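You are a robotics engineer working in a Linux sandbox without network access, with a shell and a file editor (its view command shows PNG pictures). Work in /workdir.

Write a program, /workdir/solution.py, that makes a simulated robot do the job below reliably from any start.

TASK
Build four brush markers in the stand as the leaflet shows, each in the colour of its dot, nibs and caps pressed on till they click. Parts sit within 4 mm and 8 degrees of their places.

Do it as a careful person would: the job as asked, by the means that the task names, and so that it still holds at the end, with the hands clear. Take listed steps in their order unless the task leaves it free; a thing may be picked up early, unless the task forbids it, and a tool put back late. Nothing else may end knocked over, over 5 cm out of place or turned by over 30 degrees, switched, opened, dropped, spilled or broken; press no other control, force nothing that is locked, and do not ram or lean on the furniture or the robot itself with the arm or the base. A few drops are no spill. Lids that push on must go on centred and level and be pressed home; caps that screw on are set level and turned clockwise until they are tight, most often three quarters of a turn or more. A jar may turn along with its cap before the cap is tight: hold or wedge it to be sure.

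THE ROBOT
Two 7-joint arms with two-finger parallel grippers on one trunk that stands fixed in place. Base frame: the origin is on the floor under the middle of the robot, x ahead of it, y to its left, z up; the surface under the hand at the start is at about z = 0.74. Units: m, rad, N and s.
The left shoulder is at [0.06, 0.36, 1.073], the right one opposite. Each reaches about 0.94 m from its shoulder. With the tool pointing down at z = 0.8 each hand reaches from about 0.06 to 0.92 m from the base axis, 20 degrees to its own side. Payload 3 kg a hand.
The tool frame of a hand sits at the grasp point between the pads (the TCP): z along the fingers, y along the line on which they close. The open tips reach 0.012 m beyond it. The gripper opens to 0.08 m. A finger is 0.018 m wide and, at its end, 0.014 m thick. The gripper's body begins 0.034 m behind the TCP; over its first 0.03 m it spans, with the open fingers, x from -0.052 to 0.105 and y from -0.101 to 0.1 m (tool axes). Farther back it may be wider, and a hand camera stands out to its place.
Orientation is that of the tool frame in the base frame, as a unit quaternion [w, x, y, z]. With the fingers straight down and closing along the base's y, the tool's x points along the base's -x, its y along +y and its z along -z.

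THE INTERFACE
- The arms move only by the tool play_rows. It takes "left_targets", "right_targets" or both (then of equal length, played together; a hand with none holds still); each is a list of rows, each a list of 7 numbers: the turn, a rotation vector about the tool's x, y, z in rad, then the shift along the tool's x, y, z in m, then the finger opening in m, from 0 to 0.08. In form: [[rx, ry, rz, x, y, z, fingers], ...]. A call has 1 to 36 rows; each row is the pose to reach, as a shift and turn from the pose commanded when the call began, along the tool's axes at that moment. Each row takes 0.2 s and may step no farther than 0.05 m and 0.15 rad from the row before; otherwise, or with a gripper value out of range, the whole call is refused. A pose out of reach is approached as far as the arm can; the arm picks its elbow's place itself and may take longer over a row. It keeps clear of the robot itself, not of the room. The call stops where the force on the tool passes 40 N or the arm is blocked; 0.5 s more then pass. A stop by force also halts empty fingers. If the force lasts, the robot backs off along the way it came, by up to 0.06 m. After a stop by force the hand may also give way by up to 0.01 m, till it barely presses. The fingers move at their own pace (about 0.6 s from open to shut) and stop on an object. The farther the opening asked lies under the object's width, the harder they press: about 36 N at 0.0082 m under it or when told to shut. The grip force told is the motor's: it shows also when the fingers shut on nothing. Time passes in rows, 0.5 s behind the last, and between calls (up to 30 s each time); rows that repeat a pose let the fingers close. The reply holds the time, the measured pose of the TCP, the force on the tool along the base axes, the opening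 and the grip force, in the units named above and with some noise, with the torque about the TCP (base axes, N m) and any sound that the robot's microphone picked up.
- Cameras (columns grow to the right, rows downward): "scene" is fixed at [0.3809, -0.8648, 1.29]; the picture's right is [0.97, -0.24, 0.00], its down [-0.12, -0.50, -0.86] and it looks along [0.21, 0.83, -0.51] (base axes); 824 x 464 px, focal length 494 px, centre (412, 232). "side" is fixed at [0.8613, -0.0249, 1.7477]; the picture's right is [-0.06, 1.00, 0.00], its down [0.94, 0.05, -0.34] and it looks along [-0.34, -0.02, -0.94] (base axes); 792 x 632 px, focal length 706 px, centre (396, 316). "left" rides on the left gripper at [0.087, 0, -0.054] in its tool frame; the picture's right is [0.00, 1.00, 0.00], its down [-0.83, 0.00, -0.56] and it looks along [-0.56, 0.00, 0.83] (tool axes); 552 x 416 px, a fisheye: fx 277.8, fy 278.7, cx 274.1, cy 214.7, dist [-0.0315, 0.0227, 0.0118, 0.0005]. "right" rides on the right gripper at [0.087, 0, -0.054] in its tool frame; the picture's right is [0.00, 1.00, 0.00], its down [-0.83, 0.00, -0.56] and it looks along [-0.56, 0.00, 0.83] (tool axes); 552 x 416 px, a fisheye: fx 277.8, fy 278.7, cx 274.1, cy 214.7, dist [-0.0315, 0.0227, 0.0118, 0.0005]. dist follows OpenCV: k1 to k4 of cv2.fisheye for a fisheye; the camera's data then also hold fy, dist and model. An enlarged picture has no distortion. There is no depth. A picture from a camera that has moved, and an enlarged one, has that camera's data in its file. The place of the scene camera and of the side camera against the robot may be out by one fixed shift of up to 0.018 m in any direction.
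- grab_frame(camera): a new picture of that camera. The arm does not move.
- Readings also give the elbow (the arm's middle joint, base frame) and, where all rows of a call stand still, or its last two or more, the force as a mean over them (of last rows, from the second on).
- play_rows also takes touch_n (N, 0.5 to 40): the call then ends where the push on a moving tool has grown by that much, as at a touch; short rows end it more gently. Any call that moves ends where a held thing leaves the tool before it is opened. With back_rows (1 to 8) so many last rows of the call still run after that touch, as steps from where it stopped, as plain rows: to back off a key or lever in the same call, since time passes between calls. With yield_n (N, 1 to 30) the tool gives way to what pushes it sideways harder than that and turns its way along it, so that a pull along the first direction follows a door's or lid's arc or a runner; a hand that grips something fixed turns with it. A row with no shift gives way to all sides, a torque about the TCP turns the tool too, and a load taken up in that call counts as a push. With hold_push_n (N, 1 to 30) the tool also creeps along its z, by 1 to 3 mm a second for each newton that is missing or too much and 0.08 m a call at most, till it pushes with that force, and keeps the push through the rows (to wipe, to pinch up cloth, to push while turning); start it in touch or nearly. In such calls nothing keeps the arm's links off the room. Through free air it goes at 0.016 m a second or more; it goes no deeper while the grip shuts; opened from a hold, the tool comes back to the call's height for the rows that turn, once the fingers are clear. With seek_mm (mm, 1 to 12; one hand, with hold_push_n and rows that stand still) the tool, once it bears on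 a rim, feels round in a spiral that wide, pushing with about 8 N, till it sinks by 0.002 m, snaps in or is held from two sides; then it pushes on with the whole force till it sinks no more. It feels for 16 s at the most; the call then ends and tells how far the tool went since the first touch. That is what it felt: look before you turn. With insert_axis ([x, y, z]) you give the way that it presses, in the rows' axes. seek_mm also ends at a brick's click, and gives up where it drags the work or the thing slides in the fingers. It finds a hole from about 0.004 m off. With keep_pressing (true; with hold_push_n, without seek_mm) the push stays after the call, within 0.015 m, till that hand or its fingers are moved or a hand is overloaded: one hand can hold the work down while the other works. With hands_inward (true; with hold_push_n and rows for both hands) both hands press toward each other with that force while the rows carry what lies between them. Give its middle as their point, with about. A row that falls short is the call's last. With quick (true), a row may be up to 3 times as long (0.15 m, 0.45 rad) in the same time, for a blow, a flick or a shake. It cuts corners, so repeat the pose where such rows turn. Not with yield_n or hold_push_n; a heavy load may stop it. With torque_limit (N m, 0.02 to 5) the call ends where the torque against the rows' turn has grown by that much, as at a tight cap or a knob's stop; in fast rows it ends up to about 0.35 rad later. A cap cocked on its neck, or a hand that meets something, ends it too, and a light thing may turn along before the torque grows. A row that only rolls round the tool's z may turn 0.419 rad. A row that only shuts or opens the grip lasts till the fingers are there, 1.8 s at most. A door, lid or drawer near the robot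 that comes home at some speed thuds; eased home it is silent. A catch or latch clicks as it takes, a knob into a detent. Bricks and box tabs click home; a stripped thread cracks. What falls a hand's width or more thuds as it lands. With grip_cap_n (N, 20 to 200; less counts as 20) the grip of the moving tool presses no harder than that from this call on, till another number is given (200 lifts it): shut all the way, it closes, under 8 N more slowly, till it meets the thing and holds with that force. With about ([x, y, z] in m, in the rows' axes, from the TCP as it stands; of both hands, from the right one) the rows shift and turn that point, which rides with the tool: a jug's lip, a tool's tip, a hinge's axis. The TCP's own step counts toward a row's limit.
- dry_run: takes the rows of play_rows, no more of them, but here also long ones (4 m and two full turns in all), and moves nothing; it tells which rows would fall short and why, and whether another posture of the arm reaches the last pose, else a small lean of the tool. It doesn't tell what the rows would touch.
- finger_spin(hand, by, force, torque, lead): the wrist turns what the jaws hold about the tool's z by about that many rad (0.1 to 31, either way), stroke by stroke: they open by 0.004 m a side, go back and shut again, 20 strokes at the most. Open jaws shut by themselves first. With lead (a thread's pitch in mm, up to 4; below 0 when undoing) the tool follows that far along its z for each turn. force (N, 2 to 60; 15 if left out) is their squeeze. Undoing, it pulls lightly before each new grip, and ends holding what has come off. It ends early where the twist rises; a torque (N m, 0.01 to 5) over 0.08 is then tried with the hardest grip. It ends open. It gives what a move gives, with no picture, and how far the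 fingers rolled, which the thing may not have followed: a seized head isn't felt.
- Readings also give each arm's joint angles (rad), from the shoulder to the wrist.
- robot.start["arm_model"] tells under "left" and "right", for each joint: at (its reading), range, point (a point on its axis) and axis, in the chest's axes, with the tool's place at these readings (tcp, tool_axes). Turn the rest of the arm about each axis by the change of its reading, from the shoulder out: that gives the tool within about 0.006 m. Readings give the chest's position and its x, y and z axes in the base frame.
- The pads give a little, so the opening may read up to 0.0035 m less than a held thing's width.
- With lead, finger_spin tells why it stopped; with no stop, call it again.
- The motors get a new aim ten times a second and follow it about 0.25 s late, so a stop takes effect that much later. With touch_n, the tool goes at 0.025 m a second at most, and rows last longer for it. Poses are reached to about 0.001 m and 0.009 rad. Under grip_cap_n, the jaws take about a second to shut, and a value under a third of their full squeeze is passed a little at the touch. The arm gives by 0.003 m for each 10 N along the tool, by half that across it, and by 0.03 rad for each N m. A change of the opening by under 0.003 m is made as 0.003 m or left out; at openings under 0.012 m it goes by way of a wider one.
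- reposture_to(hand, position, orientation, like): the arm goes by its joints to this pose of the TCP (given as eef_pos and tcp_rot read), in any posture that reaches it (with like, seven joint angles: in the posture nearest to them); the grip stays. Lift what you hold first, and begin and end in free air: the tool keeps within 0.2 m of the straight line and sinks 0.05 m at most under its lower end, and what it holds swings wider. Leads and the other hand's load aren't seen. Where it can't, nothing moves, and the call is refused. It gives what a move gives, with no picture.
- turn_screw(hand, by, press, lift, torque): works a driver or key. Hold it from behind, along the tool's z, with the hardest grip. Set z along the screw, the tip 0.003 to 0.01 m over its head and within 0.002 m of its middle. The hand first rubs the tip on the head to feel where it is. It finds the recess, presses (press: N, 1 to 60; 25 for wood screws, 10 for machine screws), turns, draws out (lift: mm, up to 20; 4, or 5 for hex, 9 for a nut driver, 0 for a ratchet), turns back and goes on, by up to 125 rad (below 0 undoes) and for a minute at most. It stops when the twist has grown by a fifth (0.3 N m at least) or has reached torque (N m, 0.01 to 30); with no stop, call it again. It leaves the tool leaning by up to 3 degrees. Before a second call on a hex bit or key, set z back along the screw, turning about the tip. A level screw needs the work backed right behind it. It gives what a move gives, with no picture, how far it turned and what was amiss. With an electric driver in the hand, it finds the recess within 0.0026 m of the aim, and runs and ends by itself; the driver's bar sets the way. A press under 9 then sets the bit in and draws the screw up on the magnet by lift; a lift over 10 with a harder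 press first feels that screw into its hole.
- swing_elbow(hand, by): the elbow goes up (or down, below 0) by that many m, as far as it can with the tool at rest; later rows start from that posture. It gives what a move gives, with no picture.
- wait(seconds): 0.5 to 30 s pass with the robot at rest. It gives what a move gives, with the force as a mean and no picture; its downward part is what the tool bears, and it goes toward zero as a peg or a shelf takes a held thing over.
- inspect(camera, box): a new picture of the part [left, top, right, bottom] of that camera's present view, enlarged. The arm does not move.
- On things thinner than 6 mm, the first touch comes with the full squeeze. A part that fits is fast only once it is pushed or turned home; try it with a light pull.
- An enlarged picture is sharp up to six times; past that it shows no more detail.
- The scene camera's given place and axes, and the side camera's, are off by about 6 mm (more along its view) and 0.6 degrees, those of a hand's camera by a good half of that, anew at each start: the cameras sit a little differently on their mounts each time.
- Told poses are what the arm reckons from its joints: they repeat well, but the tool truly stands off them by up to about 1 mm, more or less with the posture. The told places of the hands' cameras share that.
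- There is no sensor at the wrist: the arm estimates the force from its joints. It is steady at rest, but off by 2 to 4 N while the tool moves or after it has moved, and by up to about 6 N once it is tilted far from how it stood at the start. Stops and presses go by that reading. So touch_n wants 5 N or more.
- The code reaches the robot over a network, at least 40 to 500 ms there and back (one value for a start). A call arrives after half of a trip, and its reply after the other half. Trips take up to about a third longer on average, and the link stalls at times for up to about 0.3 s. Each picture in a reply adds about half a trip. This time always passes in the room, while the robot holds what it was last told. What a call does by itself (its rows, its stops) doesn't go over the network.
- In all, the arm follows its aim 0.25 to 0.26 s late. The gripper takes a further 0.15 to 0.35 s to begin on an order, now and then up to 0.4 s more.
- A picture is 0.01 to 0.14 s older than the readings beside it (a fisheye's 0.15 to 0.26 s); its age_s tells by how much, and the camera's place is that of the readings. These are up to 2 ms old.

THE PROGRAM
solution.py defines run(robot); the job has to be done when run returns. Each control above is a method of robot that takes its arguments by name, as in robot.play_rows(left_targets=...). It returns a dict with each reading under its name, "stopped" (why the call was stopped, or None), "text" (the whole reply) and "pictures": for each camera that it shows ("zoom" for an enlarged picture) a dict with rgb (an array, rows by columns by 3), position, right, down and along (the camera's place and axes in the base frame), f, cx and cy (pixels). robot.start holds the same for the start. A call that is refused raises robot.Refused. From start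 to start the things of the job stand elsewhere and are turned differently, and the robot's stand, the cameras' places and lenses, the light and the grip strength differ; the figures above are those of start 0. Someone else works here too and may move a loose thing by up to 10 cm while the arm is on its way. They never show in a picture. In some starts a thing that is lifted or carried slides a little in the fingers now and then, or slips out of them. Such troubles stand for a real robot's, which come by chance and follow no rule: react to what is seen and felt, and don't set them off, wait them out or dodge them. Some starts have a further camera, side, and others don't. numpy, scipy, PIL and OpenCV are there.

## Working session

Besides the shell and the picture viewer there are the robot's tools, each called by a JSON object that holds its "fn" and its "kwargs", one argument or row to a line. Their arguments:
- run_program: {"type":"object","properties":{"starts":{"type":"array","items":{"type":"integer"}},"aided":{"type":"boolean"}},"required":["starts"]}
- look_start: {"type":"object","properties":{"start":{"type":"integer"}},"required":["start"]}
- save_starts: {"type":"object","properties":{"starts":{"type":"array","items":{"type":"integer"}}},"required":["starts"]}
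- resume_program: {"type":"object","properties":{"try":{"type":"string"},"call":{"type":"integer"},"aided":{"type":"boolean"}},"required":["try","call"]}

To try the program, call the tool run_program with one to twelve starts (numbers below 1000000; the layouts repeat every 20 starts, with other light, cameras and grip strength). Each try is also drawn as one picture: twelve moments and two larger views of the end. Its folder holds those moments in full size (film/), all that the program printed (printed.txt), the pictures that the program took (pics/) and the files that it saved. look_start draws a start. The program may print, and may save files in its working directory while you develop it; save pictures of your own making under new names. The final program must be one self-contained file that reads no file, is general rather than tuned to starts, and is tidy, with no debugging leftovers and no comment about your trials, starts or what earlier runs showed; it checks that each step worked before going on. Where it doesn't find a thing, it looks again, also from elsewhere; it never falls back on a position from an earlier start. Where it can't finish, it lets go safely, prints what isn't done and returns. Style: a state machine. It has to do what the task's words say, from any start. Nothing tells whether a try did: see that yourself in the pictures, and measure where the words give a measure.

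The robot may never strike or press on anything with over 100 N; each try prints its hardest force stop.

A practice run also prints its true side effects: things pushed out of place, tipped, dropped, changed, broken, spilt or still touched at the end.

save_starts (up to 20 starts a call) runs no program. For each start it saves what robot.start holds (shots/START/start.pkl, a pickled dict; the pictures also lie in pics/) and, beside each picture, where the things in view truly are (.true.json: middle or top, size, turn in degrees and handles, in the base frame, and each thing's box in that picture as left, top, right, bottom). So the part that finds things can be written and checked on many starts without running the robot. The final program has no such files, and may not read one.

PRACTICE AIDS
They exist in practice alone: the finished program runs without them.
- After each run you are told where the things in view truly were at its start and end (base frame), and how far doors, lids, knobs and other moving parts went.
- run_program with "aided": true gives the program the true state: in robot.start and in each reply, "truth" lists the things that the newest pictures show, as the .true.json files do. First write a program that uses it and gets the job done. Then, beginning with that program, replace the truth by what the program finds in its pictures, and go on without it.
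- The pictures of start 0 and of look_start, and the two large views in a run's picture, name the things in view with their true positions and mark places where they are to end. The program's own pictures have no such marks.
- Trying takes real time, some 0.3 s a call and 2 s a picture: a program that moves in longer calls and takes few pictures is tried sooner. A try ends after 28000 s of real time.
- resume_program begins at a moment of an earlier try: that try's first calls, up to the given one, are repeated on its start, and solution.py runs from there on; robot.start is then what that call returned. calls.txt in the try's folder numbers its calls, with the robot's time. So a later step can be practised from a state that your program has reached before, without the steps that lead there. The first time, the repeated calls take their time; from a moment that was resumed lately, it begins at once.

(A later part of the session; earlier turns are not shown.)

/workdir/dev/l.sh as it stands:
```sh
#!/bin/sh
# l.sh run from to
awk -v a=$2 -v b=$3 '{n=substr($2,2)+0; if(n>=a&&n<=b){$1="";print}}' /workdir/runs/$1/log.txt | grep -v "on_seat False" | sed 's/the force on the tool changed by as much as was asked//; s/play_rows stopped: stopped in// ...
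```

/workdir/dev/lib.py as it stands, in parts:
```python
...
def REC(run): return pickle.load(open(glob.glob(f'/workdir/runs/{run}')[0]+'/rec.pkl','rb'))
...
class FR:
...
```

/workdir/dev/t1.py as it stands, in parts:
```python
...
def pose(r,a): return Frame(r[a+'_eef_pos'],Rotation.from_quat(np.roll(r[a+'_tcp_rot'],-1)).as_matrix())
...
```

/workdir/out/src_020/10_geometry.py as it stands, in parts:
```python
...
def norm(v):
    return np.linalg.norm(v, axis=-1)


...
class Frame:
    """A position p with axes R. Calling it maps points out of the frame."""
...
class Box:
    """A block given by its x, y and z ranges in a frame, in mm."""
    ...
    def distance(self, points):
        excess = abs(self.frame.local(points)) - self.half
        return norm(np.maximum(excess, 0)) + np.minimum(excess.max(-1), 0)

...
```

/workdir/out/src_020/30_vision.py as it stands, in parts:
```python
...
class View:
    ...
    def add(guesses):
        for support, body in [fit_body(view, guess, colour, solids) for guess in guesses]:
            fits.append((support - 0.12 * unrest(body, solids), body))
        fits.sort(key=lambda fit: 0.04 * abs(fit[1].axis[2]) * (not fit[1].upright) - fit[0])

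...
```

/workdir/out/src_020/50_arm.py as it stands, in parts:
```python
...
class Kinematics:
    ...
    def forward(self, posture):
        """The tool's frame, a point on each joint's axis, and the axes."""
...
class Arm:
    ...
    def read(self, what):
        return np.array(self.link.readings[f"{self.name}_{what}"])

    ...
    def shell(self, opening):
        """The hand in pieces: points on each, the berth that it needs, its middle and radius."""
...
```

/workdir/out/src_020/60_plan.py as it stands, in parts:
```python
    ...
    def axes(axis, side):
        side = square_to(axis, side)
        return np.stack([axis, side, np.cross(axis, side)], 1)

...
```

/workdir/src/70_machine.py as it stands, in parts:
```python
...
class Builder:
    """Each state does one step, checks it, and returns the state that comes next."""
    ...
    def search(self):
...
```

```bash
cd /workdir && python3 dev/s.py 021 | cut -c1-700; grep -n -m12 OUTOFREACH runs/021_start*/log.txt | cut -c1-80 | tr '\n' ';'; cat > dev/o3.py <<'E'
exec(open('dev/lib.py').read())
import re
R=sys.argv[1]; a,b=map(int,sys.argv[2:4])
for i,(c,k,r) in enumerate(REC(R)[1],1):
    if a<=i<=b:
        if isinstance(r,str): print(i,c,'REF',r[:230],np.round(k.get('like',[]),2).tolist()); continue
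        if 'right_eef_pos' not in r: print(i,c); continue
        m=re.search(r'[^.\n]*out of reach[^\n]*',r['text'])
        print(i,c,np.round(r['right_eef_pos'],3).tolist(),np.round(r['right_joint angles'],2).tolist(),'like',np.round(k.get('like',[]),2).tolist(),r['stopped'] and r['stopped'][:120] or '',m.group(0)[:300] if m else '')
E
```

```text
== 021_start42 1079.8 #648 END real 1451 cpu 103 snaps 8 8-17N ref 71 
   #15  stop ; #30  stop ; #60 pu.nib SQUARE; #76 pu.nib LAY_DOWN; #112 te.bar stop thud; #112 te.bar REC:the left arm was stopped (stopped in row 5 (l; #346 pi.nib NOROUTE; #353 pi.nib REC:the right arm was stopped (out of reach); #355 pi.nib NOROUTE; #362 pi.nib REC:the right arm was stopped (out of reach); #375 pi.nib REC:the right arm was stopped (out of reach); #377 pi.nib NOROUTE; #384 pi.nib REC:the right arm was stopped (out of reach); #386 pi.nib NOROUTE; #393 pi.nib REC:the right arm was stopped (out of reach); #406 pi.nib REC:the right arm was stopped (out of reach); #408 pi.nib NOROUTE; #417 pi.nib REC:the right arm was stopped (out of reach); #419 pi.nib NOROUTE; #426 pi.nib REC
== 021_start82 980.1 #618 END real 1320 cpu 94 snaps 8 10-19N ref 69 
   #15  stop ; #30  stop ; #62 pu.nib LAY_DOWN; #97 te.bar NOROUTE; #239 pu.nib NOROUTE; #271 te.nib LAY_DOWN; #294 te.nib NOROUTE; #294 te.nib NOROUTE; #347 pi.nib NOROUTE; #356 pi.nib REC:the right arm was stopped (out of reach); #358 pi.nib NOROUTE; #365 pi.nib REC:the right arm was stopped (out of reach); #378 pi.nib REC:the right arm was stopped (out of reach); #380 pi.nib NOROUTE; #389 pi.nib REC:the right arm was stopped (out of reach); #391 pi.nib NOROUTE; #398 pi.nib REC:the right arm was stopped (out of reach); #400 pi.nib NOROUTE; #407 pi.nib REC:the right arm was stopped (out of reach);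 #409 pi.nib NOROUTE; #418 pi.nib REC:the right arm was stopped (out of reach); #420 pi.nib NOR
== 021_start102 937.2 #685 END real 1226 cpu 91 snaps 6 15-22N ref 138 
   #15  stop ; #30  stop ; #59 pu.nib REC:it was gone when the hand got there; #59 pu.nib SEARCH; #70 pu.nib LAY_DOWN; #260 pu.nib stop ; #319 ye.nib stop ; #335 pi.nib NOROUTE; #344 pi.nib REC:the right arm was stopped (out of reach); #346 pi.nib NOROUTE; #353 pi.nib REC:the right arm was stopped (out of reach); #366 pi.nib REC:the right arm was stopped (out of reach); #368 pi.nib NOROUTE; #377 pi.nib REC:the right arm was stopped (out of reach); #379 pi.nib NOROUTE; #386 pi.nib REC:the right arm was stopped (out of reach); #399 pi.nib REC:the right arm was stopped (out of reach); #401 pi.nib NOROUTE; #410 pi.nib REC:the right arm was stopped (out of reach); #412 pi.nib NOROUTE; #419 pi.nib
runs/021_start102/log.txt:391: 578.1 #344     OUTOFREACH;runs/021_start102/log.txt:407: 583.7 #353     OUTOFREACH;runs/021_start102/log.txt:422: 595.3 #366     OUTOFREACH;runs/021_start102/log.txt:439: 605.6 #377     OUTOFREACH;runs/021_start102/log.txt:455: 611.2 #386     OUTOFREACH;runs/021_start102/log.txt:470: 622.9 #399     OUTOFREACH;runs/021_start102/log.txt:487: 633.3 #410     OUTOFREACH;runs/021_start102/log.txt:503: 638.9 #419     OUTOFREACH;runs/021_start102/log.txt:518: 650.5 #432     OUTOFREACH;runs/021_start102/log.txt:535: 660.6 #443     OUTOFREACH;runs/021_start102/log.txt:551: 666.2 #452     OUTOFREACH;runs/021_start102/log.txt:685: 853.1 #578     OUTOFREACH;runs/021_start42/log.txt:403: 640.6 #353     OUTOFREACH;runs/021_start42/log.txt:419: 647.1 #362     OUTOFREACH;runs/021_start42/log.txt:434: 659.8 #375     OUTOFREACH;runs/021_start42/log.txt:450: 668.5 #384     OUTOFREACH;runs/021_start42/log.txt:466: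 675.0 #393     OUTOFREACH;runs/021_start42/log.txt:481: 687.9 #406     OUTOFREACH;runs/021_start42/log.txt:498: 699.1 #417     OUTOFREACH;runs/021_start42/log.txt:514: 705.2 #426     OUTOFREACH;runs/021_start42/log.txt:529: 717.8 #439     OUTOFREACH;runs/021_start42/log.txt:545: 726.4 #448     OUTOFREACH;runs/021_start42/log.txt:561: 732.8 #457     OUTOFREACH;runs/021_start82/log.txt:412: 627.8 #356     OUTOFREACH;runs/021_start82/log.txt:428: 633.5 #365     OUTOFREACH;runs/021_start82/log.txt:443: 645.2 #378     OUTOFREACH;runs/021_start82/log.txt:460: 655.4 #389     OUTOFREACH;runs/021_start82/log.txt:476: 661.0 #398     OUTOFREACH;runs/021_start82/log.txt:492: 667.7 #407     OUTOFREACH;runs/021_start82/log.txt:509: 675.9 #418     OUTOFREACH;runs/021_start82/log.txt:525: 681.6 #427     OUTOFREACH;runs/021_start82/log.txt:541: 688.5 #436     OUTOFREACH;runs/021_start82/log.txt:558: 696.9 #447     OUTOFREACH;runs/021_start82/log.txt:574: 702.6 #456     OUTOFREACH;
```

```bash
cd /workdir && python3 dev/o3.py 021_start102 334 346 | cut -c1-520; echo; python3 dev/o3.py 021_start102 355 366 | cut -c1-130; echo; sh dev/l.sh 021_start102 254 264 | cut -c1-900; sh dev/l.sh 021_start102 312 324 | cut -c1-1200; grep -n "force" runs/021_start102/log.txt | cut -c1-200
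```

```text
334 inspect
335 play_rows [0.333, -0.22, 0.912] [2.4, 1.32, -1.78, 2.81, 1.23, 1.48, -0.65] like []  
336 reposture_to REF it found no way there; nothing moved [1.14, 0.16, -0.41, 2.88, -0.73, 2.06, -0.53]
337 reposture_to REF it found no way there; nothing moved [1.77, 0.74, -1.1, 2.85, 0.25, 1.77, -0.59]
338 reposture_to [0.195, -0.33, 0.861] [2.09, 1.07, -1.44, 2.83, 0.76, 1.65, -0.65] like [2.08, 1.03, -1.44, 2.83, 0.74, 1.63, -0.62]  
339 reposture_to REF it found no way there; nothing moved [1.77, 0.74, -1.1, 2.85, 0.25, 1.77, -0.59]
340 reposture_to REF it found no way there; nothing moved [1.92, 0.88, -1.26, 2.84, 0.48, 1.71, -0.61]
341 reposture_to REF it found no way there; nothing moved [2.0, 0.95, -1.35, 2.83, 0.61, 1.67, -0.62]
342 play_rows [0.163, -0.346, 0.87] [2.09, 1.32, -1.3, 2.79, 0.76, 1.9, -0.86] like []  
343 reposture_to REF it found no way there; nothing moved [1.92, 0.88, -1.26, 2.84, 0.48, 1.71, -0.61]
344 play_rows [0.163, -0.347, 0.87] [2.09, 1.32, -1.3, 2.79, 0.76, 1.9, -0.86] like []  right hand out of reach, approached as far as the arm can: row 1 (row 1: the arm would meet the robot's body; short by 0.017 m and 0.105 rad)
345 reposture_to [0.325, -0.205, 0.911] [2.49, 1.31, -1.77, 2.82, 1.2, 1.43, -1.17] like [2.49, 1.35, -1.76, 2.82, 1.22, 1.46, -1.18]  
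346 inspect

355 inspect
356 reposture_to REF it found no way there; nothing moved [2.19, 0.46, -1.23, 2.87, 2.7, 0.24, 1.26]
357 reposture_to [0.395, -0.198, 0.851] [2.26, 0.88, -1.51, 2.86, 2.0, 0.86, 0.56] like [2.27, 0.92, -1.5, 2.86, 2.01, 0.89, 0.57]
358 reposture_to REF it found no way there; nothing moved [2.19, 0.46, -1.23, 2.87, 2.7, 0.24, 1.26]
359 reposture_to [0.375, -0.209, 0.828] [2.22, 0.66, -1.37, 2.86, 2.37, 0.54, 0.89] like [2.23, 0.69, -1.36, 2.86, 2.35, 0.57, 0.9
360 reposture_to REF it found no way there; nothing moved [2.19, 0.46, -1.23, 2.87, 2.7, 0.24, 1.26]
361 reposture_to [0.346, -0.218, 0.816] [2.2, 0.55, -1.29, 2.86, 2.54, 0.39, 1.1] like [2.21, 0.56, -1.29, 2.86, 2.54, 0.39, 1.1] 
362 reposture_to REF it found no way there; nothing moved [2.19, 0.46, -1.23, 2.87, 2.7, 0.24, 1.26]
363 reposture_to REF it found no way there; nothing moved [2.2, 0.51, -1.26, 2.86, 2.62, 0.32, 1.18]
364 play_rows [0.33, -0.222, 0.812] [2.58, 1.13, -1.17, 3.0, 2.37, 0.76, 2.02] like []  
365 reposture_to REF it found no way there; nothing moved [2.19, 0.46, -1.23, 2.87, 2.7, 0.24, 1.26]
366 play_rows [0.33, -0.222, 0.812] [2.58, 1.13, -1.17, 3.0, 2.37, 0.76, 2.02] like []  right hand out of reach, approached as far

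 #254 ALIGN| #256 held 0.96 tilt 56.8 st 21.1 bite 7.5 y 0.0 vs truth [-0.2, -0.0, -0.0] 0deg| #256 seat 0.86 [0.3, 0.1, -0.4] held-seat [-0.9, -0.4, 39.7]| #258 held 0.96 tilt 56.7 st 21.2 bite 7.6 y 0.0 vs truth [0.2, 1.0, 0.4] 0deg| #258 seat 0.94 [0.5, 0.6, -0.1] held-seat [0.2, -0.1, 3.9]| #259 INSERT| #260  row 9 (right hand): ; the heard: None F [2.8, 0.6, 4.0]| #262 sink short 2.8 F [3.7, 1.9, 2.9]| #262 PRESS|
 #313 ALIGN| #315 held 0.96 tilt 56.9 st 20.0 bite 6.7 y 0.0 vs truth [-0.3, 0.3, 0.4] 0deg| #315 seat 0.83 [0.4, 0.3, -0.5] held-seat [0.0, -0.4, 41.1]| #317 held 0.99 tilt 56.7 st 20.0 bite 6.7 y 0.0 vs truth [-0.6, 0.7, 0.5] 0deg| #317 seat 0.92 [0.4, 0.5, -0.1] held-seat [-0.2, -0.3, 3.8]| #318 INSERT| #319  row 9 (right hand): ; the heard: None F [3.0, -1.5, 2.8]| #321 sink short 2.9 F [3.5, -0.3, 1.8]| #321 PRESS|
15:  22.0 #15      play_rows stopped: stopped in row 14 (right hand): the force on the tool changed by as much as was asked; the heard: None F [-1.9, 3.3, 1.7]
28:  47.1 #30      play_rows stopped: stopped in row 11 (left hand): the force on the tool passed its limit at 40 N (the reading heard: None F [0.1, 0.1, -1.5]
309: 457.2 #260     play_rows stopped: stopped in row 9 (right hand): the force on the tool changed by as much as was asked; the  heard: None F [2.8, 0.6, 4.0]
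368: 551.7 #319     play_rows stopped: stopped in row 9 (right hand): the force on the tool changed by as much as was asked; the  heard: None F [3.0, -1.5, 2.8]
```

```bash
cd /workdir; cat > dev/o4.py <<'E'
exec(open('dev/lib.py').read())
rows=[]; feel=[]
for R in [r[5:] for r in sorted(glob.glob('runs/01[4-9]*')+glob.glob('runs/021*')) if os.path.exists(r+'/rec.pkl')]:
    st,rec=REC(R); b=Builder(FR(st))
    for i,(c,k,r) in enumerate(rec,1):
        if c=='play_rows' and i<50 and k.get('touch_n') and not isinstance(r,str) and r['stopped'] and R>'018':
            h='left' if 'left_targets' in k else 'right'; feel.append(f"{R[:3]}_{R[9:]} {h[0]} row{r['stopped'].split()[3]} Fz {r[h+'_contact_force'][2]}"+' LIMIT'*('limit' in r['stopped']))
            if 'limit' in r['stopped']: print(r['text'][:700])
        if c!='reposture_to': continue
        arm=b.arms[k['hand']=='left']; q=np.array(k['like']); pose,J,A=arm.kinematics.forward(q)
        line=np.linspace(J[4],J[3],9); pts=np.vstack([line[:5],line[:4]+.07*A[5],np.linspace(J[4],J[6],4)])
        def d(P):
            o=P-arm.shoulder; return np.hypot(norm(o[:,:2]),np.maximum(o[:,2]+.1,0)).min()
        rows.append((d(pts),d(pose(np.vstack(arm.shell(.03)[0]))),isinstance(r,str),R,i))
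print(' | '.join(feel))
F=np.array([r[0] for r in rows]); H=np.array([r[1] for r in rows]); ref=np.array([r[2] for r in rows])
for name,D,o in (('forearm',F,H>.13),('hand',H,F>.17)):
    print(name,' '.join(f'{a*1e3:.0f}:{((D>=a)&(D<a+.01)&~ref&o).sum()}/{((D>=a)&(D<a+.01)&ref&o).sum()}' for a in np.arange(0.02,.24,.01)))
E
timeout 560 python3 dev/o4.py
```

```text
clock: 49.8
left_eef_pos: [0.4987, 0.0197, 0.8078]
left_tcp_rot: [-0.001, -0.002, 1.0, 0.0]
left_contact_force: [0.1, 0.1, -1.5]
left_ft_torque: [-0.12, -0.03, -0.02]
left_opening: 0.0
left_gripper_force: 3.1
left_joint angles: [0.34, 0.494, 0.297, 2.183, -0.291, 0.503, 0.866]
left_elbow: [0.2591, 0.2641, 1.3141]
right_eef_pos: [0.33, -0.56, 1.1131]
right_tcp_rot: [0.0, 0.174, 0.985, 0.001]
right_contact_force: [0.1, 2.9, 1.0]
right_ft_torque: [-0.32, -0.09, -0.07]
right_opening: 0.08
right_gripper_force: 0.1
right_joint angles: [-0.38, -0.723, -0.216, 2.604, -0.148, 1.253, -0.147]
right_elbow: [-0.0841, -0.3211, 1.3631]
left joints allow a turn about the tool's z of: [5.061, -2.094]
chest p
018_63 r row14 Fz -0.3 | 018_63 l row13 Fz 1.6 | 018_64 r row12 Fz 0.6 | 018_64 l row14 Fz 0.5 | 018_65 r row12 Fz 1.3 | 018_65 l row13 Fz 0.2 | 018_66 r row13 Fz 0.7 | 018_66 l row13 Fz 0.5 | 018_67 r row13 Fz 1.9 | 018_67 l row15 Fz 0.7 | 018_68 r row14 Fz 0.1 | 018_68 l row15 Fz 0.8 | 018_72 r row12 Fz 3.2 | 018_72 l row15 Fz 0.4 | 018_73 r row9 Fz 1.3 | 018_73 l row15 Fz 0.5 | 018_76 r row15 Fz -0.9 | 018_76 l row16 Fz -0.6 | 018_78 r row11 Fz 2.2 | 018_78 l row14 Fz 0.5 | 019_63 r row12 Fz -0.9 | 019_63 l row17 Fz 1.4 | 019_65 r row14 Fz 1.0 | 019_65 l row17 Fz 0.5 | 019_66 r row13 Fz 0.9 | 019_66 l row14 Fz 0.9 | 019_68 r row14 Fz 0.0 | 019_68 l row13 Fz 1.5 | 019_72 r row14 Fz 3.6 | 019_72 l row15 Fz 0.3 | 019_76 r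 row11 Fz -0.5 | 019_76 l row17 Fz -1.1 | 021_102 r row14 Fz 1.7 | 021_102 l row11 Fz -1.5 LIMIT | 021_42 r row15 Fz 0.1 | 021_42 l row11 Fz -1.2 | 021_82 r row9 Fz 1.4 | 021_82 l row14 Fz 0.3
forearm 20:0/0 30:0/0 40:0/0 50:0/0 60:0/0 70:0/0 80:0/0 90:0/0 100:0/0 110:0/0 120:0/0 130:0/0 140:0/0 150:0/0 160:0/0 170:0/0 180:0/11 190:0/11 200:0/10 210:9/9 220:7/0 230:10/3
hand 20:0/0 30:0/0 40:0/0 50:0/10 60:0/19 70:0/34 80:0/17 90:0/0 100:9/16 110:26/0 120:1/0 130:4/14 140:6/6 150:10/50 160:11/3 170:2/10 180:22/15 190:25/2 200:41/10 210:29/0 220:6/2 230:17/4
```

```bash
cd /workdir && cat > dev/o5.py <<'E'
exec(open('dev/lib.py').read())
print(REC('021_start102')[1][29][2]['stopped']); print(REC('021_start102')[1][28][2]['clock'],REC('021_start102')[1][28][2]['left_eef_pos'])
rows=[]
for R in [r[5:] for r in sorted(glob.glob('runs/01[4-9]*')+glob.glob('runs/021*')) if os.path.exists(r+'/rec.pkl')]:
    st,rec=REC(R); b=Builder(FR(st)); last=st
    for i,(c,k,r) in enumerate(rec,1):
        if c=='reposture_to':
            h=k['hand']; rows.append((R,i,h,np.array(last[h+'_joint angles']),np.array(k['like']),isinstance(r,str),None if isinstance(r,str) else np.array(r[h+'_joint angles']),last[h+'_opening'],last[h+'_gripper_force']))
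        if not isinstance(r,str) and 'left_eef_pos' in r: last=r
pickle.dump(rows,open('out/rep.pkl','wb'))
E
timeout 560 python3 dev/o5.py; cat > dev/o6.py <<'E'
exec(open('dev/lib.py').read())
rows=pickle.load(open('out/rep.pkl','rb')); b=Builder(FR(REC('021_start102')[0])); seen=set(); O=[]
for R,i,h,q0,q,ref,q1,op,gf in rows:
    arm=b.arms[h=='left']; pose,J,A=arm.kinematics.forward(q)
    line=np.linspace(J[4],J[3],9); pts=np.vstack([line[:4],line[:4]+.07*A[5],np.linspace(J[4],J[6],4)])
    def d(P):
        o=P-arm.shoulder; return np.hypot(norm(o[:,:2]),np.maximum(o[:,2],0)).min()*1e3
    f,hd=d(pts),d(pose(np.vstack(arm.shell(round(op,3))[0])))
    key=(ref,*q.round(1))
    if (f<150 or hd<140) and key not in seen and (not ref or abs(q-q0).max()<.6): seen.add(key); O.append((round(f),f"{'REF' if ref else 'ok '} f{f:.0f} h{hd:.0f} {R[:3]}_{R[9:]}#{i} {q.round(2).tolist()} z{pose.p[2]:.2f}"))
for _,o in sorted(O)[:45]: print(o)
print(len(O))
E
python3 dev/o6.py
```

```text
stopped in row 11 (left hand): the force on the tool passed its limit at 40 N (the readings are from after the stop); the commanded pose is now the measured one
47.1 [0.4979, 0.0194, 0.8148]
ok  f129 h189 017_62#405 [0.62, -0.67, -0.18, 2.97, -1.7, 0.01, 0.76] z1.04
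REF f136 h19 021_102#593 [1.75, 0.85, -1.11, 2.86, 0.29, 1.82, -0.21] z0.93
REF f137 h22 021_42#423 [1.82, 0.75, -1.06, 2.85, 0.26, 1.8, -1.0] z0.92
REF f137 h23 021_42#390 [1.81, 0.69, -1.05, 2.85, 0.23, 1.78, -0.99] z0.92
REF f138 h22 021_82#404 [1.77, 0.85, -1.13, 2.87, 0.26, 1.83, -0.2] z0.93
REF f138 h23 021_82#424 [1.83, 0.78, -1.07, 2.85, 0.23, 1.81, -1.0] z0.93
REF f140 h24 021_102#383 [1.84, 0.79, -1.09, 2.85, 0.25, 1.81, -1.0] z0.93
REF f142 h27 021_102#350 [1.84, 0.7, -1.08, 2.85, 0.23, 1.78, -0.98] z0.92
REF f142 h27 021_102#449 [1.84, 0.71, -1.08, 2.85, 0.23, 1.78, -0.98] z0.92
REF f143 h27 021_82#442 [1.77, 0.74, -1.1, 2.85, 0.25, 1.77, -0.6] z0.92
REF f144 h27 021_42#412 [1.79, 0.76, -1.1, 2.85, 0.26, 1.78, -0.59] z0.92
REF f144 h28 021_102#405 [1.77, 0.74, -1.09, 2.85, 0.25, 1.77, -0.59] z0.92
REF f145 h28 021_102#339 [1.77, 0.74, -1.1, 2.85, 0.25, 1.77, -0.59] z0.92
REF f146 h30 021_82#351 [1.8, 0.76, -1.12, 2.85, 0.24, 1.78, -0.59] z0.92
REF f149 h185 017_62#338 [2.14, 0.37, -1.69, 2.91, -1.23, 0.84, -0.53] z0.89
REF f164 h53 021_102#594 [1.89, 0.97, -1.27, 2.86, 0.52, 1.76, -0.19] z0.89
REF f165 h49 021_82#454 [1.97, 0.91, -1.22, 2.84, 0.48, 1.73, -1.05] z0.89
REF f165 h53 021_42#351 [1.9, 0.86, -1.23, 2.84, 0.48, 1.74, -0.62] z0.89
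REF f167 h51 021_102#384 [1.99, 0.93, -1.24, 2.84, 0.47, 1.74, -1.04] z0.89
REF f169 h53 021_102#680 [1.99, 0.85, -1.24, 2.84, 0.45, 1.7, -1.03] z0.89
REF f169 h54 021_102#351 [1.99, 0.84, -1.24, 2.84, 0.45, 1.7, -1.03] z0.89
REF f173 h60 021_102#340 [1.92, 0.88, -1.26, 2.84, 0.48, 1.71, -0.61] z0.88
ok  f175 h139 014_2#319 [0.91, -0.01, -0.41, 2.94, -2.55, 0.4, -0.41] z0.81
ok  f180 h139 017_62#394 [-0.98, 0.07, 1.35, 2.94, -2.63, 0.48, -0.33] z0.81
REF f182 h138 017_62#396 [-1.07, 0.11, 1.45, 2.94, -2.68, 0.45, -0.35] z0.81
REF f184 h138 017_62#393 [-1.13, 0.14, 1.51, 2.95, -2.71, 0.43, -0.37] z0.81
REF f185 h79 021_102#595 [1.97, 1.05, -1.36, 2.86, 0.66, 1.73, -0.18] z0.87
REF f186 h80 021_82#406 [1.98, 1.05, -1.37, 2.86, 0.65, 1.73, -0.17] z0.88
REF f189 h76 021_102#385 [2.07, 1.0, -1.32, 2.84, 0.6, 1.7, -1.07] z0.87
REF f189 h78 021_42#392 [2.07, 0.92, -1.32, 2.84, 0.6, 1.65, -1.06] z0.87
REF f190 h78 021_102#352 [2.07, 0.92, -1.33, 2.84, 0.58, 1.65, -1.05] z0.87
REF f195 h88 021_102#440 [2.0, 0.95, -1.34, 2.83, 0.61, 1.67, -0.62] z0.87
REF f195 h89 021_102#341 [2.0, 0.95, -1.35, 2.83, 0.61, 1.67, -0.62] z0.87
REF f195 h89 021_82#353 [2.02, 0.96, -1.36, 2.84, 0.6, 1.67, -0.61] z0.87
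ok  f207 h139 018_78#475 [1.77, 0.65, -1.28, 2.81, -2.59, 0.1, 0.75] z0.81
ok  f210 h108 021_102#592 [2.05, 1.12, -1.45, 2.86, 0.79, 1.7, -0.17] z0.86
ok  f211 h106 021_82#423 [2.14, 1.07, -1.4, 2.84, 0.72, 1.65, -1.09] z0.86
ok  f211 h136 015_24#506 [-0.94, 0.29, 0.7, 2.75, -2.43, -0.28, -2.01] z0.83
ok  f212 h107 021_42#422 [2.15, 1.05, -1.4, 2.84, 0.73, 1.64, -1.09] z0.86
ok  f212 h112 021_42#349 [2.07, 1.02, -1.42, 2.83, 0.73, 1.66, -0.63] z0.86
ok  f213 h109 021_102#382 [2.15, 1.08, -1.41, 2.83, 0.73, 1.66, -1.09] z0.86
ok  f214 h109 021_102#612 [2.14, 1.0, -1.4, 2.83, 0.71, 1.61, -1.08] z0.86
ok  f215 h111 021_102#349 [2.16, 1.0, -1.41, 2.84, 0.7, 1.61, -1.07] z0.86
ok  f220 h118 021_102#338 [2.08, 1.03, -1.44, 2.83, 0.74, 1.63, -0.62] z0.86
ok  f239 h123 016_44#485 [-0.74, 0.54, 1.16, 2.64, 2.66, -0.51, -1.02] z0.83
46
```

```bash
cd /workdir && cat > dev/o7.py <<'E'
exec(open('dev/lib.py').read())
rows=pickle.load(open('out/rep.pkl','rb')); b=Builder(FR(REC('021_start102')[0])); seen=set()
def info(arm,q,op):
    pose,J,A=arm.kinematics.forward(q); cl=arm.shell(round(op,3))[0]
    D=[norm((pose(c)-arm.shoulder)[:,:2]) for c in cl]; j=np.argmin([d.min() for d in D]); P=pose(np.vstack(cl))
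    return f"{q.round(2).tolist()} tcp{pose.p.round(2).tolist()} wr{J[4].round(2).tolist()} h{D[j].min()*1e3:.0f} pc{j} at{pose(cl[j])[D[j].argmin()].round(2).tolist()} minx{P[P[:,0].argmin()].round(2).tolist()}".replace(', ',',').replace('0.','.')
for R,i,h,q0,q,ref,q1,op,gf in rows:
    arm=b.arms[h=='left']; key=tuple((q/.4).round())
    if (R=='021_start102' and 357<=i<=363) or (ref and abs(q-q0).max()<.25 and key not in seen):
        seen.add(key); print('REF' if ref else 'ok ',f'{R[:3]}_{R[9:]}#{i}',h[0],info(arm,q,op))
E
python3 dev/o7.py | head -50; python3 dev/o3.py 021_start102 366 366
```

```text
REF 014_2#407 r [2.56,1.22,-1.26,2.57,.89,.98,-1.44] tcp[.32,-.11,.82] wr[.19,-.03,.98] h267 pc7 at[.22,-.14,.85] minx[.18,-.06,.88]
REF 017_62#340 r [2.17,.51,-1.7,2.89,-.88,.93,-.55] tcp[.37,-.42,.92] wr[.3,-.25,1.06] h190 pc8 at[.25,-.33,.98] minx[.25,-.31,.93]
REF 017_62#395 r [-1.13,.14,1.51,2.95,-2.71,.43,-.37] tcp[.31,-.22,.81] wr[.28,-.27,1.03] h138 pc11 at[.19,-.32,.94] minx[.15,-.17,.94]
REF 021_102#341 r [2.0,.95,-1.35,2.83,.61,1.67,-.62] tcp[.16,-.35,.87] wr[.3,-.23,1.01] h89 pc1 at[.14,-.33,.87] minx[.14,-.32,.87]
REF 021_102#352 r [2.07,.92,-1.33,2.84,.58,1.65,-1.05] tcp[.16,-.34,.87] wr[.29,-.21,1.0] h78 pc1 at[.13,-.32,.88] minx[.13,-.32,.88]
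ok  021_102#357 r [2.27,.92,-1.5,2.86,2.01,.89,.57] tcp[.39,-.2,.85] wr[.27,-.2,1.04] h201 pc11 at[.25,-.31,.98] minx[.24,-.22,1.0]
REF 021_102#358 r [2.19,.46,-1.23,2.87,2.7,.24,1.26] tcp[.31,-.22,.81] wr[.23,-.16,1.01] h155 pc11 at[.21,-.31,.96] minx[.17,-.16,.96]
ok  021_102#359 r [2.23,.69,-1.36,2.86,2.35,.57,.92] tcp[.38,-.21,.83] wr[.25,-.18,1.01] h184 pc11 at[.2,-.24,.95] minx[.2,-.24,.95]
REF 021_102#360 r [2.19,.46,-1.23,2.87,2.7,.24,1.26] tcp[.31,-.22,.81] wr[.23,-.16,1.01] h155 pc11 at[.21,-.31,.96] minx[.17,-.16,.96]
ok  021_102#361 r [2.21,.56,-1.29,2.86,2.54,.39,1.1] tcp[.35,-.22,.82] wr[.24,-.17,1.01] h187 pc11 at[.22,-.26,.96] minx[.18,-.2,.95]
REF 021_102#362 r [2.19,.46,-1.23,2.87,2.7,.24,1.26] tcp[.31,-.22,.81] wr[.23,-.16,1.01] h155 pc11 at[.21,-.31,.96] minx[.17,-.16,.96]
REF 021_102#363 r [2.2,.51,-1.26,2.86,2.62,.32,1.18] tcp[.33,-.22,.81] wr[.23,-.17,1.01] h175 pc11 at[.22,-.29,.96] minx[.17,-.18,.95]
REF 021_102#385 r [2.07,1.0,-1.32,2.84,.6,1.7,-1.07] tcp[.16,-.35,.87] wr[.29,-.22,1.0] h76 pc1 at[.13,-.33,.88] minx[.13,-.33,.88]
REF 021_102#595 r [1.97,1.05,-1.36,2.86,.66,1.73,-.18] tcp[.15,-.36,.87] wr[.3,-.26,1.01] h79 pc0 at[.14,-.37,.89] minx[.14,-.38,.89]
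REF 021_42#372 r [2.2,.5,-1.26,2.86,2.61,.32,1.18] tcp[.33,-.22,.81] wr[.23,-.16,1.01] h176 pc11 at[.22,-.29,.96] minx[.17,-.18,.95]
REF 021_42#425 r [2.06,.97,-1.31,2.84,.6,1.69,-1.07] tcp[.15,-.35,.87] wr[.29,-.22,1.0] h74 pc1 at[.13,-.33,.88] minx[.13,-.33,.88]
366 play_rows [0.33, -0.222, 0.812] [2.58, 1.13, -1.17, 3.0, 2.37, 0.76, 2.02] like []  right hand out of reach, approached as far as the arm can: row 1 (row 1: the arm would meet the robot's body; short by 0.01 m and 0.087 rad)
```

View /workdir/start0/pics/000_scene.png

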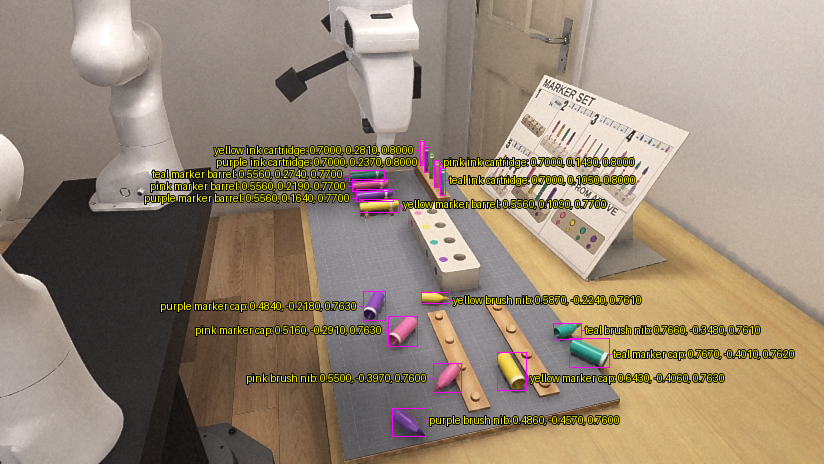

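```bash
cd /workdir && cat > dev/o8.py <<'E'
exec(open('dev/lib.py').read())
rows=pickle.load(open('out/rep.pkl','rb')); b=Builder(FR(REC('021_start102')[0])); seen=set(); O=[]
BL=[((-60,60),(-130,130),(-60,60)),((-60,60),(-125,60),(-150,0)),((-75,75),(-75,75),(-333,-150))]
for R,i,h,q0,q,ref,q1,op,gf in rows:
    arm=b.arms[h=='left']; q=q if ref else q1
    key=(ref,*(q/.15).round())
    if key in seen or (ref and abs(q-q0).max()>.4): continue
    seen.add(key); pose,J,A=arm.kinematics.forward(q); fr=Frame(J[0],np.stack([np.cross(A[1],Z),A[1],Z],1))
    line=np.linspace(J[4],J[3],9); pts=np.vstack([line[:4],line[:4]+.07*A[5],np.linspace(J[4],J[6],4)]); P=pose(np.vstack(arm.shell(round(op,3))[0]))
    hd=[Box(fr,*k).distance(P).min()*1e3 for k in BL]; f=[Box(fr,*k).distance(pts).min()*1e3-60 for k in BL]
    if min(hd+f)<70: O.append((min(hd+f),f"{'REF' if ref else 'ok '} h{np.round(hd).astype(int).tolist()} f{np.round(f[:2]).astype(int).tolist()} {R[:3]}_{R[9:]}#{i} j4 {q[3]:.2f}"))
print(A[1],q[0],J[0])
for _,o in sorted(O)[:60]: print(o)
print(len(O))
E
python3 dev/o8.py
```

```text
[-0.6839 -0.7296 -0.    ] 0.686 [ 0.0601 -0.36    1.0731]
REF h[61, 51, 92] f[-52, -18] 017_62#339 j4 2.90
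REF h[58, 51, 90] f[-46, -14] 017_62#340 j4 2.89
ok  h[57, 58, 124] f[-45, 10] 021_42#592 j4 2.82
ok  h[58, 60, 126] f[-43, 12] 014_2#343 j4 2.81
ok  h[110, 113, 160] f[-34, 11] 015_24#549 j4 2.77
REF h[8, -33, -28] f[22, -24] 021_102#594 j4 2.86
ok  h[56, 49, 86] f[-32, -8] 017_62#335 j4 2.89
REF h[6, -32, -25] f[21, -25] 021_82#405 j4 2.86
ok  h[56, 61, 142] f[-32, 23] 015_24#492 j4 2.79
REF h[-3, -30, -24] f[27, -16] 021_42#351 j4 2.84
REF h[62, 76, 65] f[-28, 51] 017_62#395 j4 2.95
REF h[-2, -28, -16] f[26, -11] 021_102#340 j4 2.84
ok  h[64, 66, 134] f[-27, 26] 017_62#385 j4 2.83
ok  h[79, 83, 145] f[-26, 27] 018_78#473 j4 2.84
REF h[62, 75, 63] f[-25, 47] 017_62#396 j4 2.94
ok  h[87, 90, 156] f[-25, 18] 015_24#575 j4 2.73
REF h[-4, -21, -23] f[27, -17] 021_102#384 j4 2.84
REF h[7, -23, 5] f[25, 7] 021_102#341 j4 2.83
REF h[0, -22, -22] f[26, -13] 021_102#351 j4 2.84
REF h[19, -21, -12] f[20, -6] 021_102#595 j4 2.86
ok  h[117, 123, 192] f[-18, 34] 017_62#405 j4 2.97
REF h[9, -17, 3] f[24, 4] 021_102#352 j4 2.84
ok  h[15, -16, 25] f[26, 22] 021_42#349 j4 2.83
REF h[5, -16, 1] f[26, 0] 021_102#385 j4 2.84
ok  h[82, 36, 70] f[-16, 15] 016_44#361 j4 2.82
ok  h[84, 57, 50] f[-15, 8] 014_2#319 j4 2.94
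ok  h[37, 28, 95] f[-14, 29] 015_24#402 j4 2.85
ok  h[105, 108, 173] f[-13, 29] 015_24#407 j4 2.68
ok  h[16, -13, 34] f[26, 27] 021_102#338 j4 2.83
ok  h[109, 112, 176] f[-11, 34] 015_38#238 j4 2.67
ok  h[59, 71, 59] f[-11, 43] 017_62#394 j4 2.94
ok  h[17, -9, 35] f[25, 23] 021_102#349 j4 2.83
ok  h[42, 44, 112] f[-8, 25] 014_7#285 j4 2.96
ok  h[66, 68, 53] f[-8, 36] 017_62#392 j4 2.93
ok  h[57, 10, 60] f[-7, 28] 018_78#475 j4 2.82
ok  h[114, 118, 182] f[-7, 29] 018_67#375 j4 2.65
ok  h[28, -4, 16] f[19, 14] 021_102#592 j4 2.86
ok  h[184, 254, 246] f[-4, 87] 016_44#226 j4 2.64
ok  h[149, 159, 234] f[-4, 48] 021_82#295 j4 2.72
ok  h[185, 254, 246] f[-3, 87] 015_24#211 j4 2.64
ok  h[199, 261, 246] f[2, 93] 018_67#189 j4 2.63
ok  h[129, 199, 200] f[2, 89] 017_55#129 j4 2.62
ok  h[98, 109, 199] f[2, 60] 019_72#691 j4 2.74
ok  h[183, 266, 309] f[3, 94] 016_44#208 j4 2.60
ok  h[130, 199, 201] f[3, 90] 021_102#137 j4 2.61
ok  h[201, 264, 249] f[3, 95] 015_38#167 j4 2.63
ok  h[205, 264, 250] f[4, 95] 017_47#205 j4 2.63
ok  h[179, 190, 224] f[4, 54] 021_82#240 j4 2.88
ok  h[132, 136, 203] f[4, 48] 021_102#506 j4 2.62
ok  h[205, 265, 250] f[4, 96] 014_7#170 j4 2.65
ok  h[179, 260, 305] f[4, 93] 014_2#197 j4 2.59
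ok  h[5, 60, 64] f[69, 77] 015_24#506 j4 2.76
ok  h[206, 270, 255] f[5, 97] 015_38#127 j4 2.64
ok  h[180, 262, 308] f[6, 95] 016_44#161 j4 2.58
ok  h[135, 139, 201] f[6, 48] 021_42#566 j4 2.61
ok  h[211, 277, 262] f[6, 97] 017_47#225 j4 2.60
ok  h[210, 277, 262] f[6, 97] 014_7#190 j4 2.60
ok  h[79, 78, 137] f[7, 40] 017_55#449 j4 2.88
ok  h[207, 277, 268] f[7, 95] 015_24#165 j4 2.59
ok  h[73, 76, 117] f[8, 43] 014_2#316 j4 2.86
266
```

```bash
cd /workdir && cat > dev/o9.py <<'E'
exec(open('dev/lib.py').read())
b=Builder(FR(REC('021_start102')[0])); arm=b.arms[0]
print(arm.kinematics.axes[:2],arm.kinematics.at)
for n,q in (('ok',[2.2,.55,-1.29,2.86,2.54,.39,1.1]),('REF',[2.2,.51,-1.26,2.86,2.62,.32,1.18]),('stuck',[2.58,1.13,-1.17,3.0,2.37,.76,2.02]),('REF62',[-1.07,0.11,1.45,2.94,-2.68,0.45,-0.35]),('ok62',[-0.98,0.07,1.35,2.94,-2.63,0.48,-0.33]),('REF2',[2.56,1.22,-1.26,2.57,.89,.98,-1.44])):
    pose,J,A=arm.kinematics.forward(np.array(q)); r=lambda v:np.round(v*1e3).astype(int).tolist()
    print(n,'base: wr',r(J[4]),'wr+',r(J[4]+.07*A[5]),'fl',r(J[6]),'l7',r(pose([0,0,-.15])),'bulge',r(pose([0,-.093,-.15])),'cam',r(pose(arm.mount.p)),'ends',r(pose([0,.1,-.08])),r(pose([0,-.1,-.08])))
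rows=pickle.load(open('out/rep.pkl','rb')); O=[]
for R,i,h,q0,q,ref,q1,op,gf in rows:
    if ref and abs(q-q0).max()>.5: continue
    arm=b.arms[h=='left']; pose,J,A=arm.kinematics.forward(q if ref else q1)
    P=pose(np.vstack(arm.shell(.02)[0][6:])); W=np.array([J[4],J[4]+.07*A[5],J[6]])-[.05,0,0]; P=np.vstack([P,W]); P=P[(abs(P[:,1])<.22)]
    if len(P) and P[:,0].min()<.2: O.append((P[:,0].min(),f"{'REF' if ref else 'ok'}{np.round(P[P[:,0].argmin()]*1e3).astype(int).tolist()}".replace(' ','')))
print(' '.join(o for _,o in sorted(O)[:70]))
E
python3 dev/o9.py
```

```text
[[ 0.      0.      1.    ]
 [-0.2217  0.9751  0.    ]] [ 0.223   0.1728  0.0932  1.8289 -0.0178  1.1411  0.3213]
ok base: wr [240, -169, 1009] wr+ [302, -165, 1041] fl [302, -235, 903] l7 [279, -245, 947] bulge [230, -166, 938] cam [386, -182, 904] ends [364, -316, 895] [257, -147, 877]
REF base: wr [233, -163, 1007] wr+ [295, -163, 1039] fl [287, -234, 900] l7 [265, -241, 944] bulge [227, -157, 940] cam [379, -193, 900] ends [336, -322, 887] [255, -139, 878]
stuck base: wr [176, -196, 974] wr+ [215, -144, 1001] fl [286, -239, 901] l7 [264, -246, 945] bulge [227, -161, 940] cam [378, -199, 900] ends [334, -328, 888] [255, -144, 878]
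REF62 base: wr [281, -266, 1026] wr+ [275, -335, 1014] fl [266, -240, 891] l7 [239, -246, 933] bulge [219, -155, 931] cam [364, -219, 902] ends [298, -336, 876] [256, -140, 873]
ok62 base: wr [282, -270, 1026] wr+ [273, -339, 1015] fl [274, -248, 889] l7 [245, -250, 930] bulge [233, -158, 926] cam [373, -235, 903] ends [299, -347, 877] [273, -148, 869]
REF2 base: wr [187, -34, 983] wr+ [164, 17, 940] fl [294, -57, 898] l7 [281, -30, 937] bulge [370, -1, 945] cam [323, -152, 913] ends [204, -99, 874] [393, -38, 889]
REF[93,15,923] REF[93,15,923] REF[94,14,923] REF[94,14,923] REF[113,18,941] REF[114,17,941] ok[122,-218,1332] ok[132,-75,1003] ok[132,-72,1002] ok[132,-127,1043] ok[135,17,969] ok[135,-73,1005] ok[136,16,967] ok[147,-154,935] REF[150,-219,920] REF[151,-169,943] REF[151,-169,943] REF[151,-169,943] REF[154,-219,919] REF[154,-219,920] ok[156,-46,906] REF[159,-218,891] REF[159,-166,938] REF[159,-218,892] REF[159,-220,893] REF[159,-218,891] REF[159,-220,894] REF[160,-220,894] REF[160,-219,894] REF[160,-220,893] REF[160,-218,904] REF[160,-217,904] REF[161,-220,906] REF[161,-219,905] REF[161,-218,905] REF[161,-220,906] REF[161,-219,906] REF[161,-220,907] REF[161,-220,906] ok[164,-219,883] ok[164,-218,881] ok[164,-219,882] ok[164,-218,883] ok[164,-219,883] ok[164,-218,884] ok[164,-219,883] ok[165,-217,881] ok[165,-220,884] ok[165,-219,883] ok[166,-166,959] ok[166,-220,884] REF[167,-218,897] REF[167,-164,959] REF[167,-164,959] REF[167,-217,897] REF[167,-163,959] REF[167,-163,959] REF[167,-163,959] REF[167,-163,959] REF[167,-164,959] REF[167,-164,959] REF[167,-164,959] REF[167,-164,959] REF[167,-164,959] REF[167,-164,959] REF[168,-164,959] REF[168,-164,959] REF[168,-217,898] REF[168,-165,958] REF[168,-165,958]
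```

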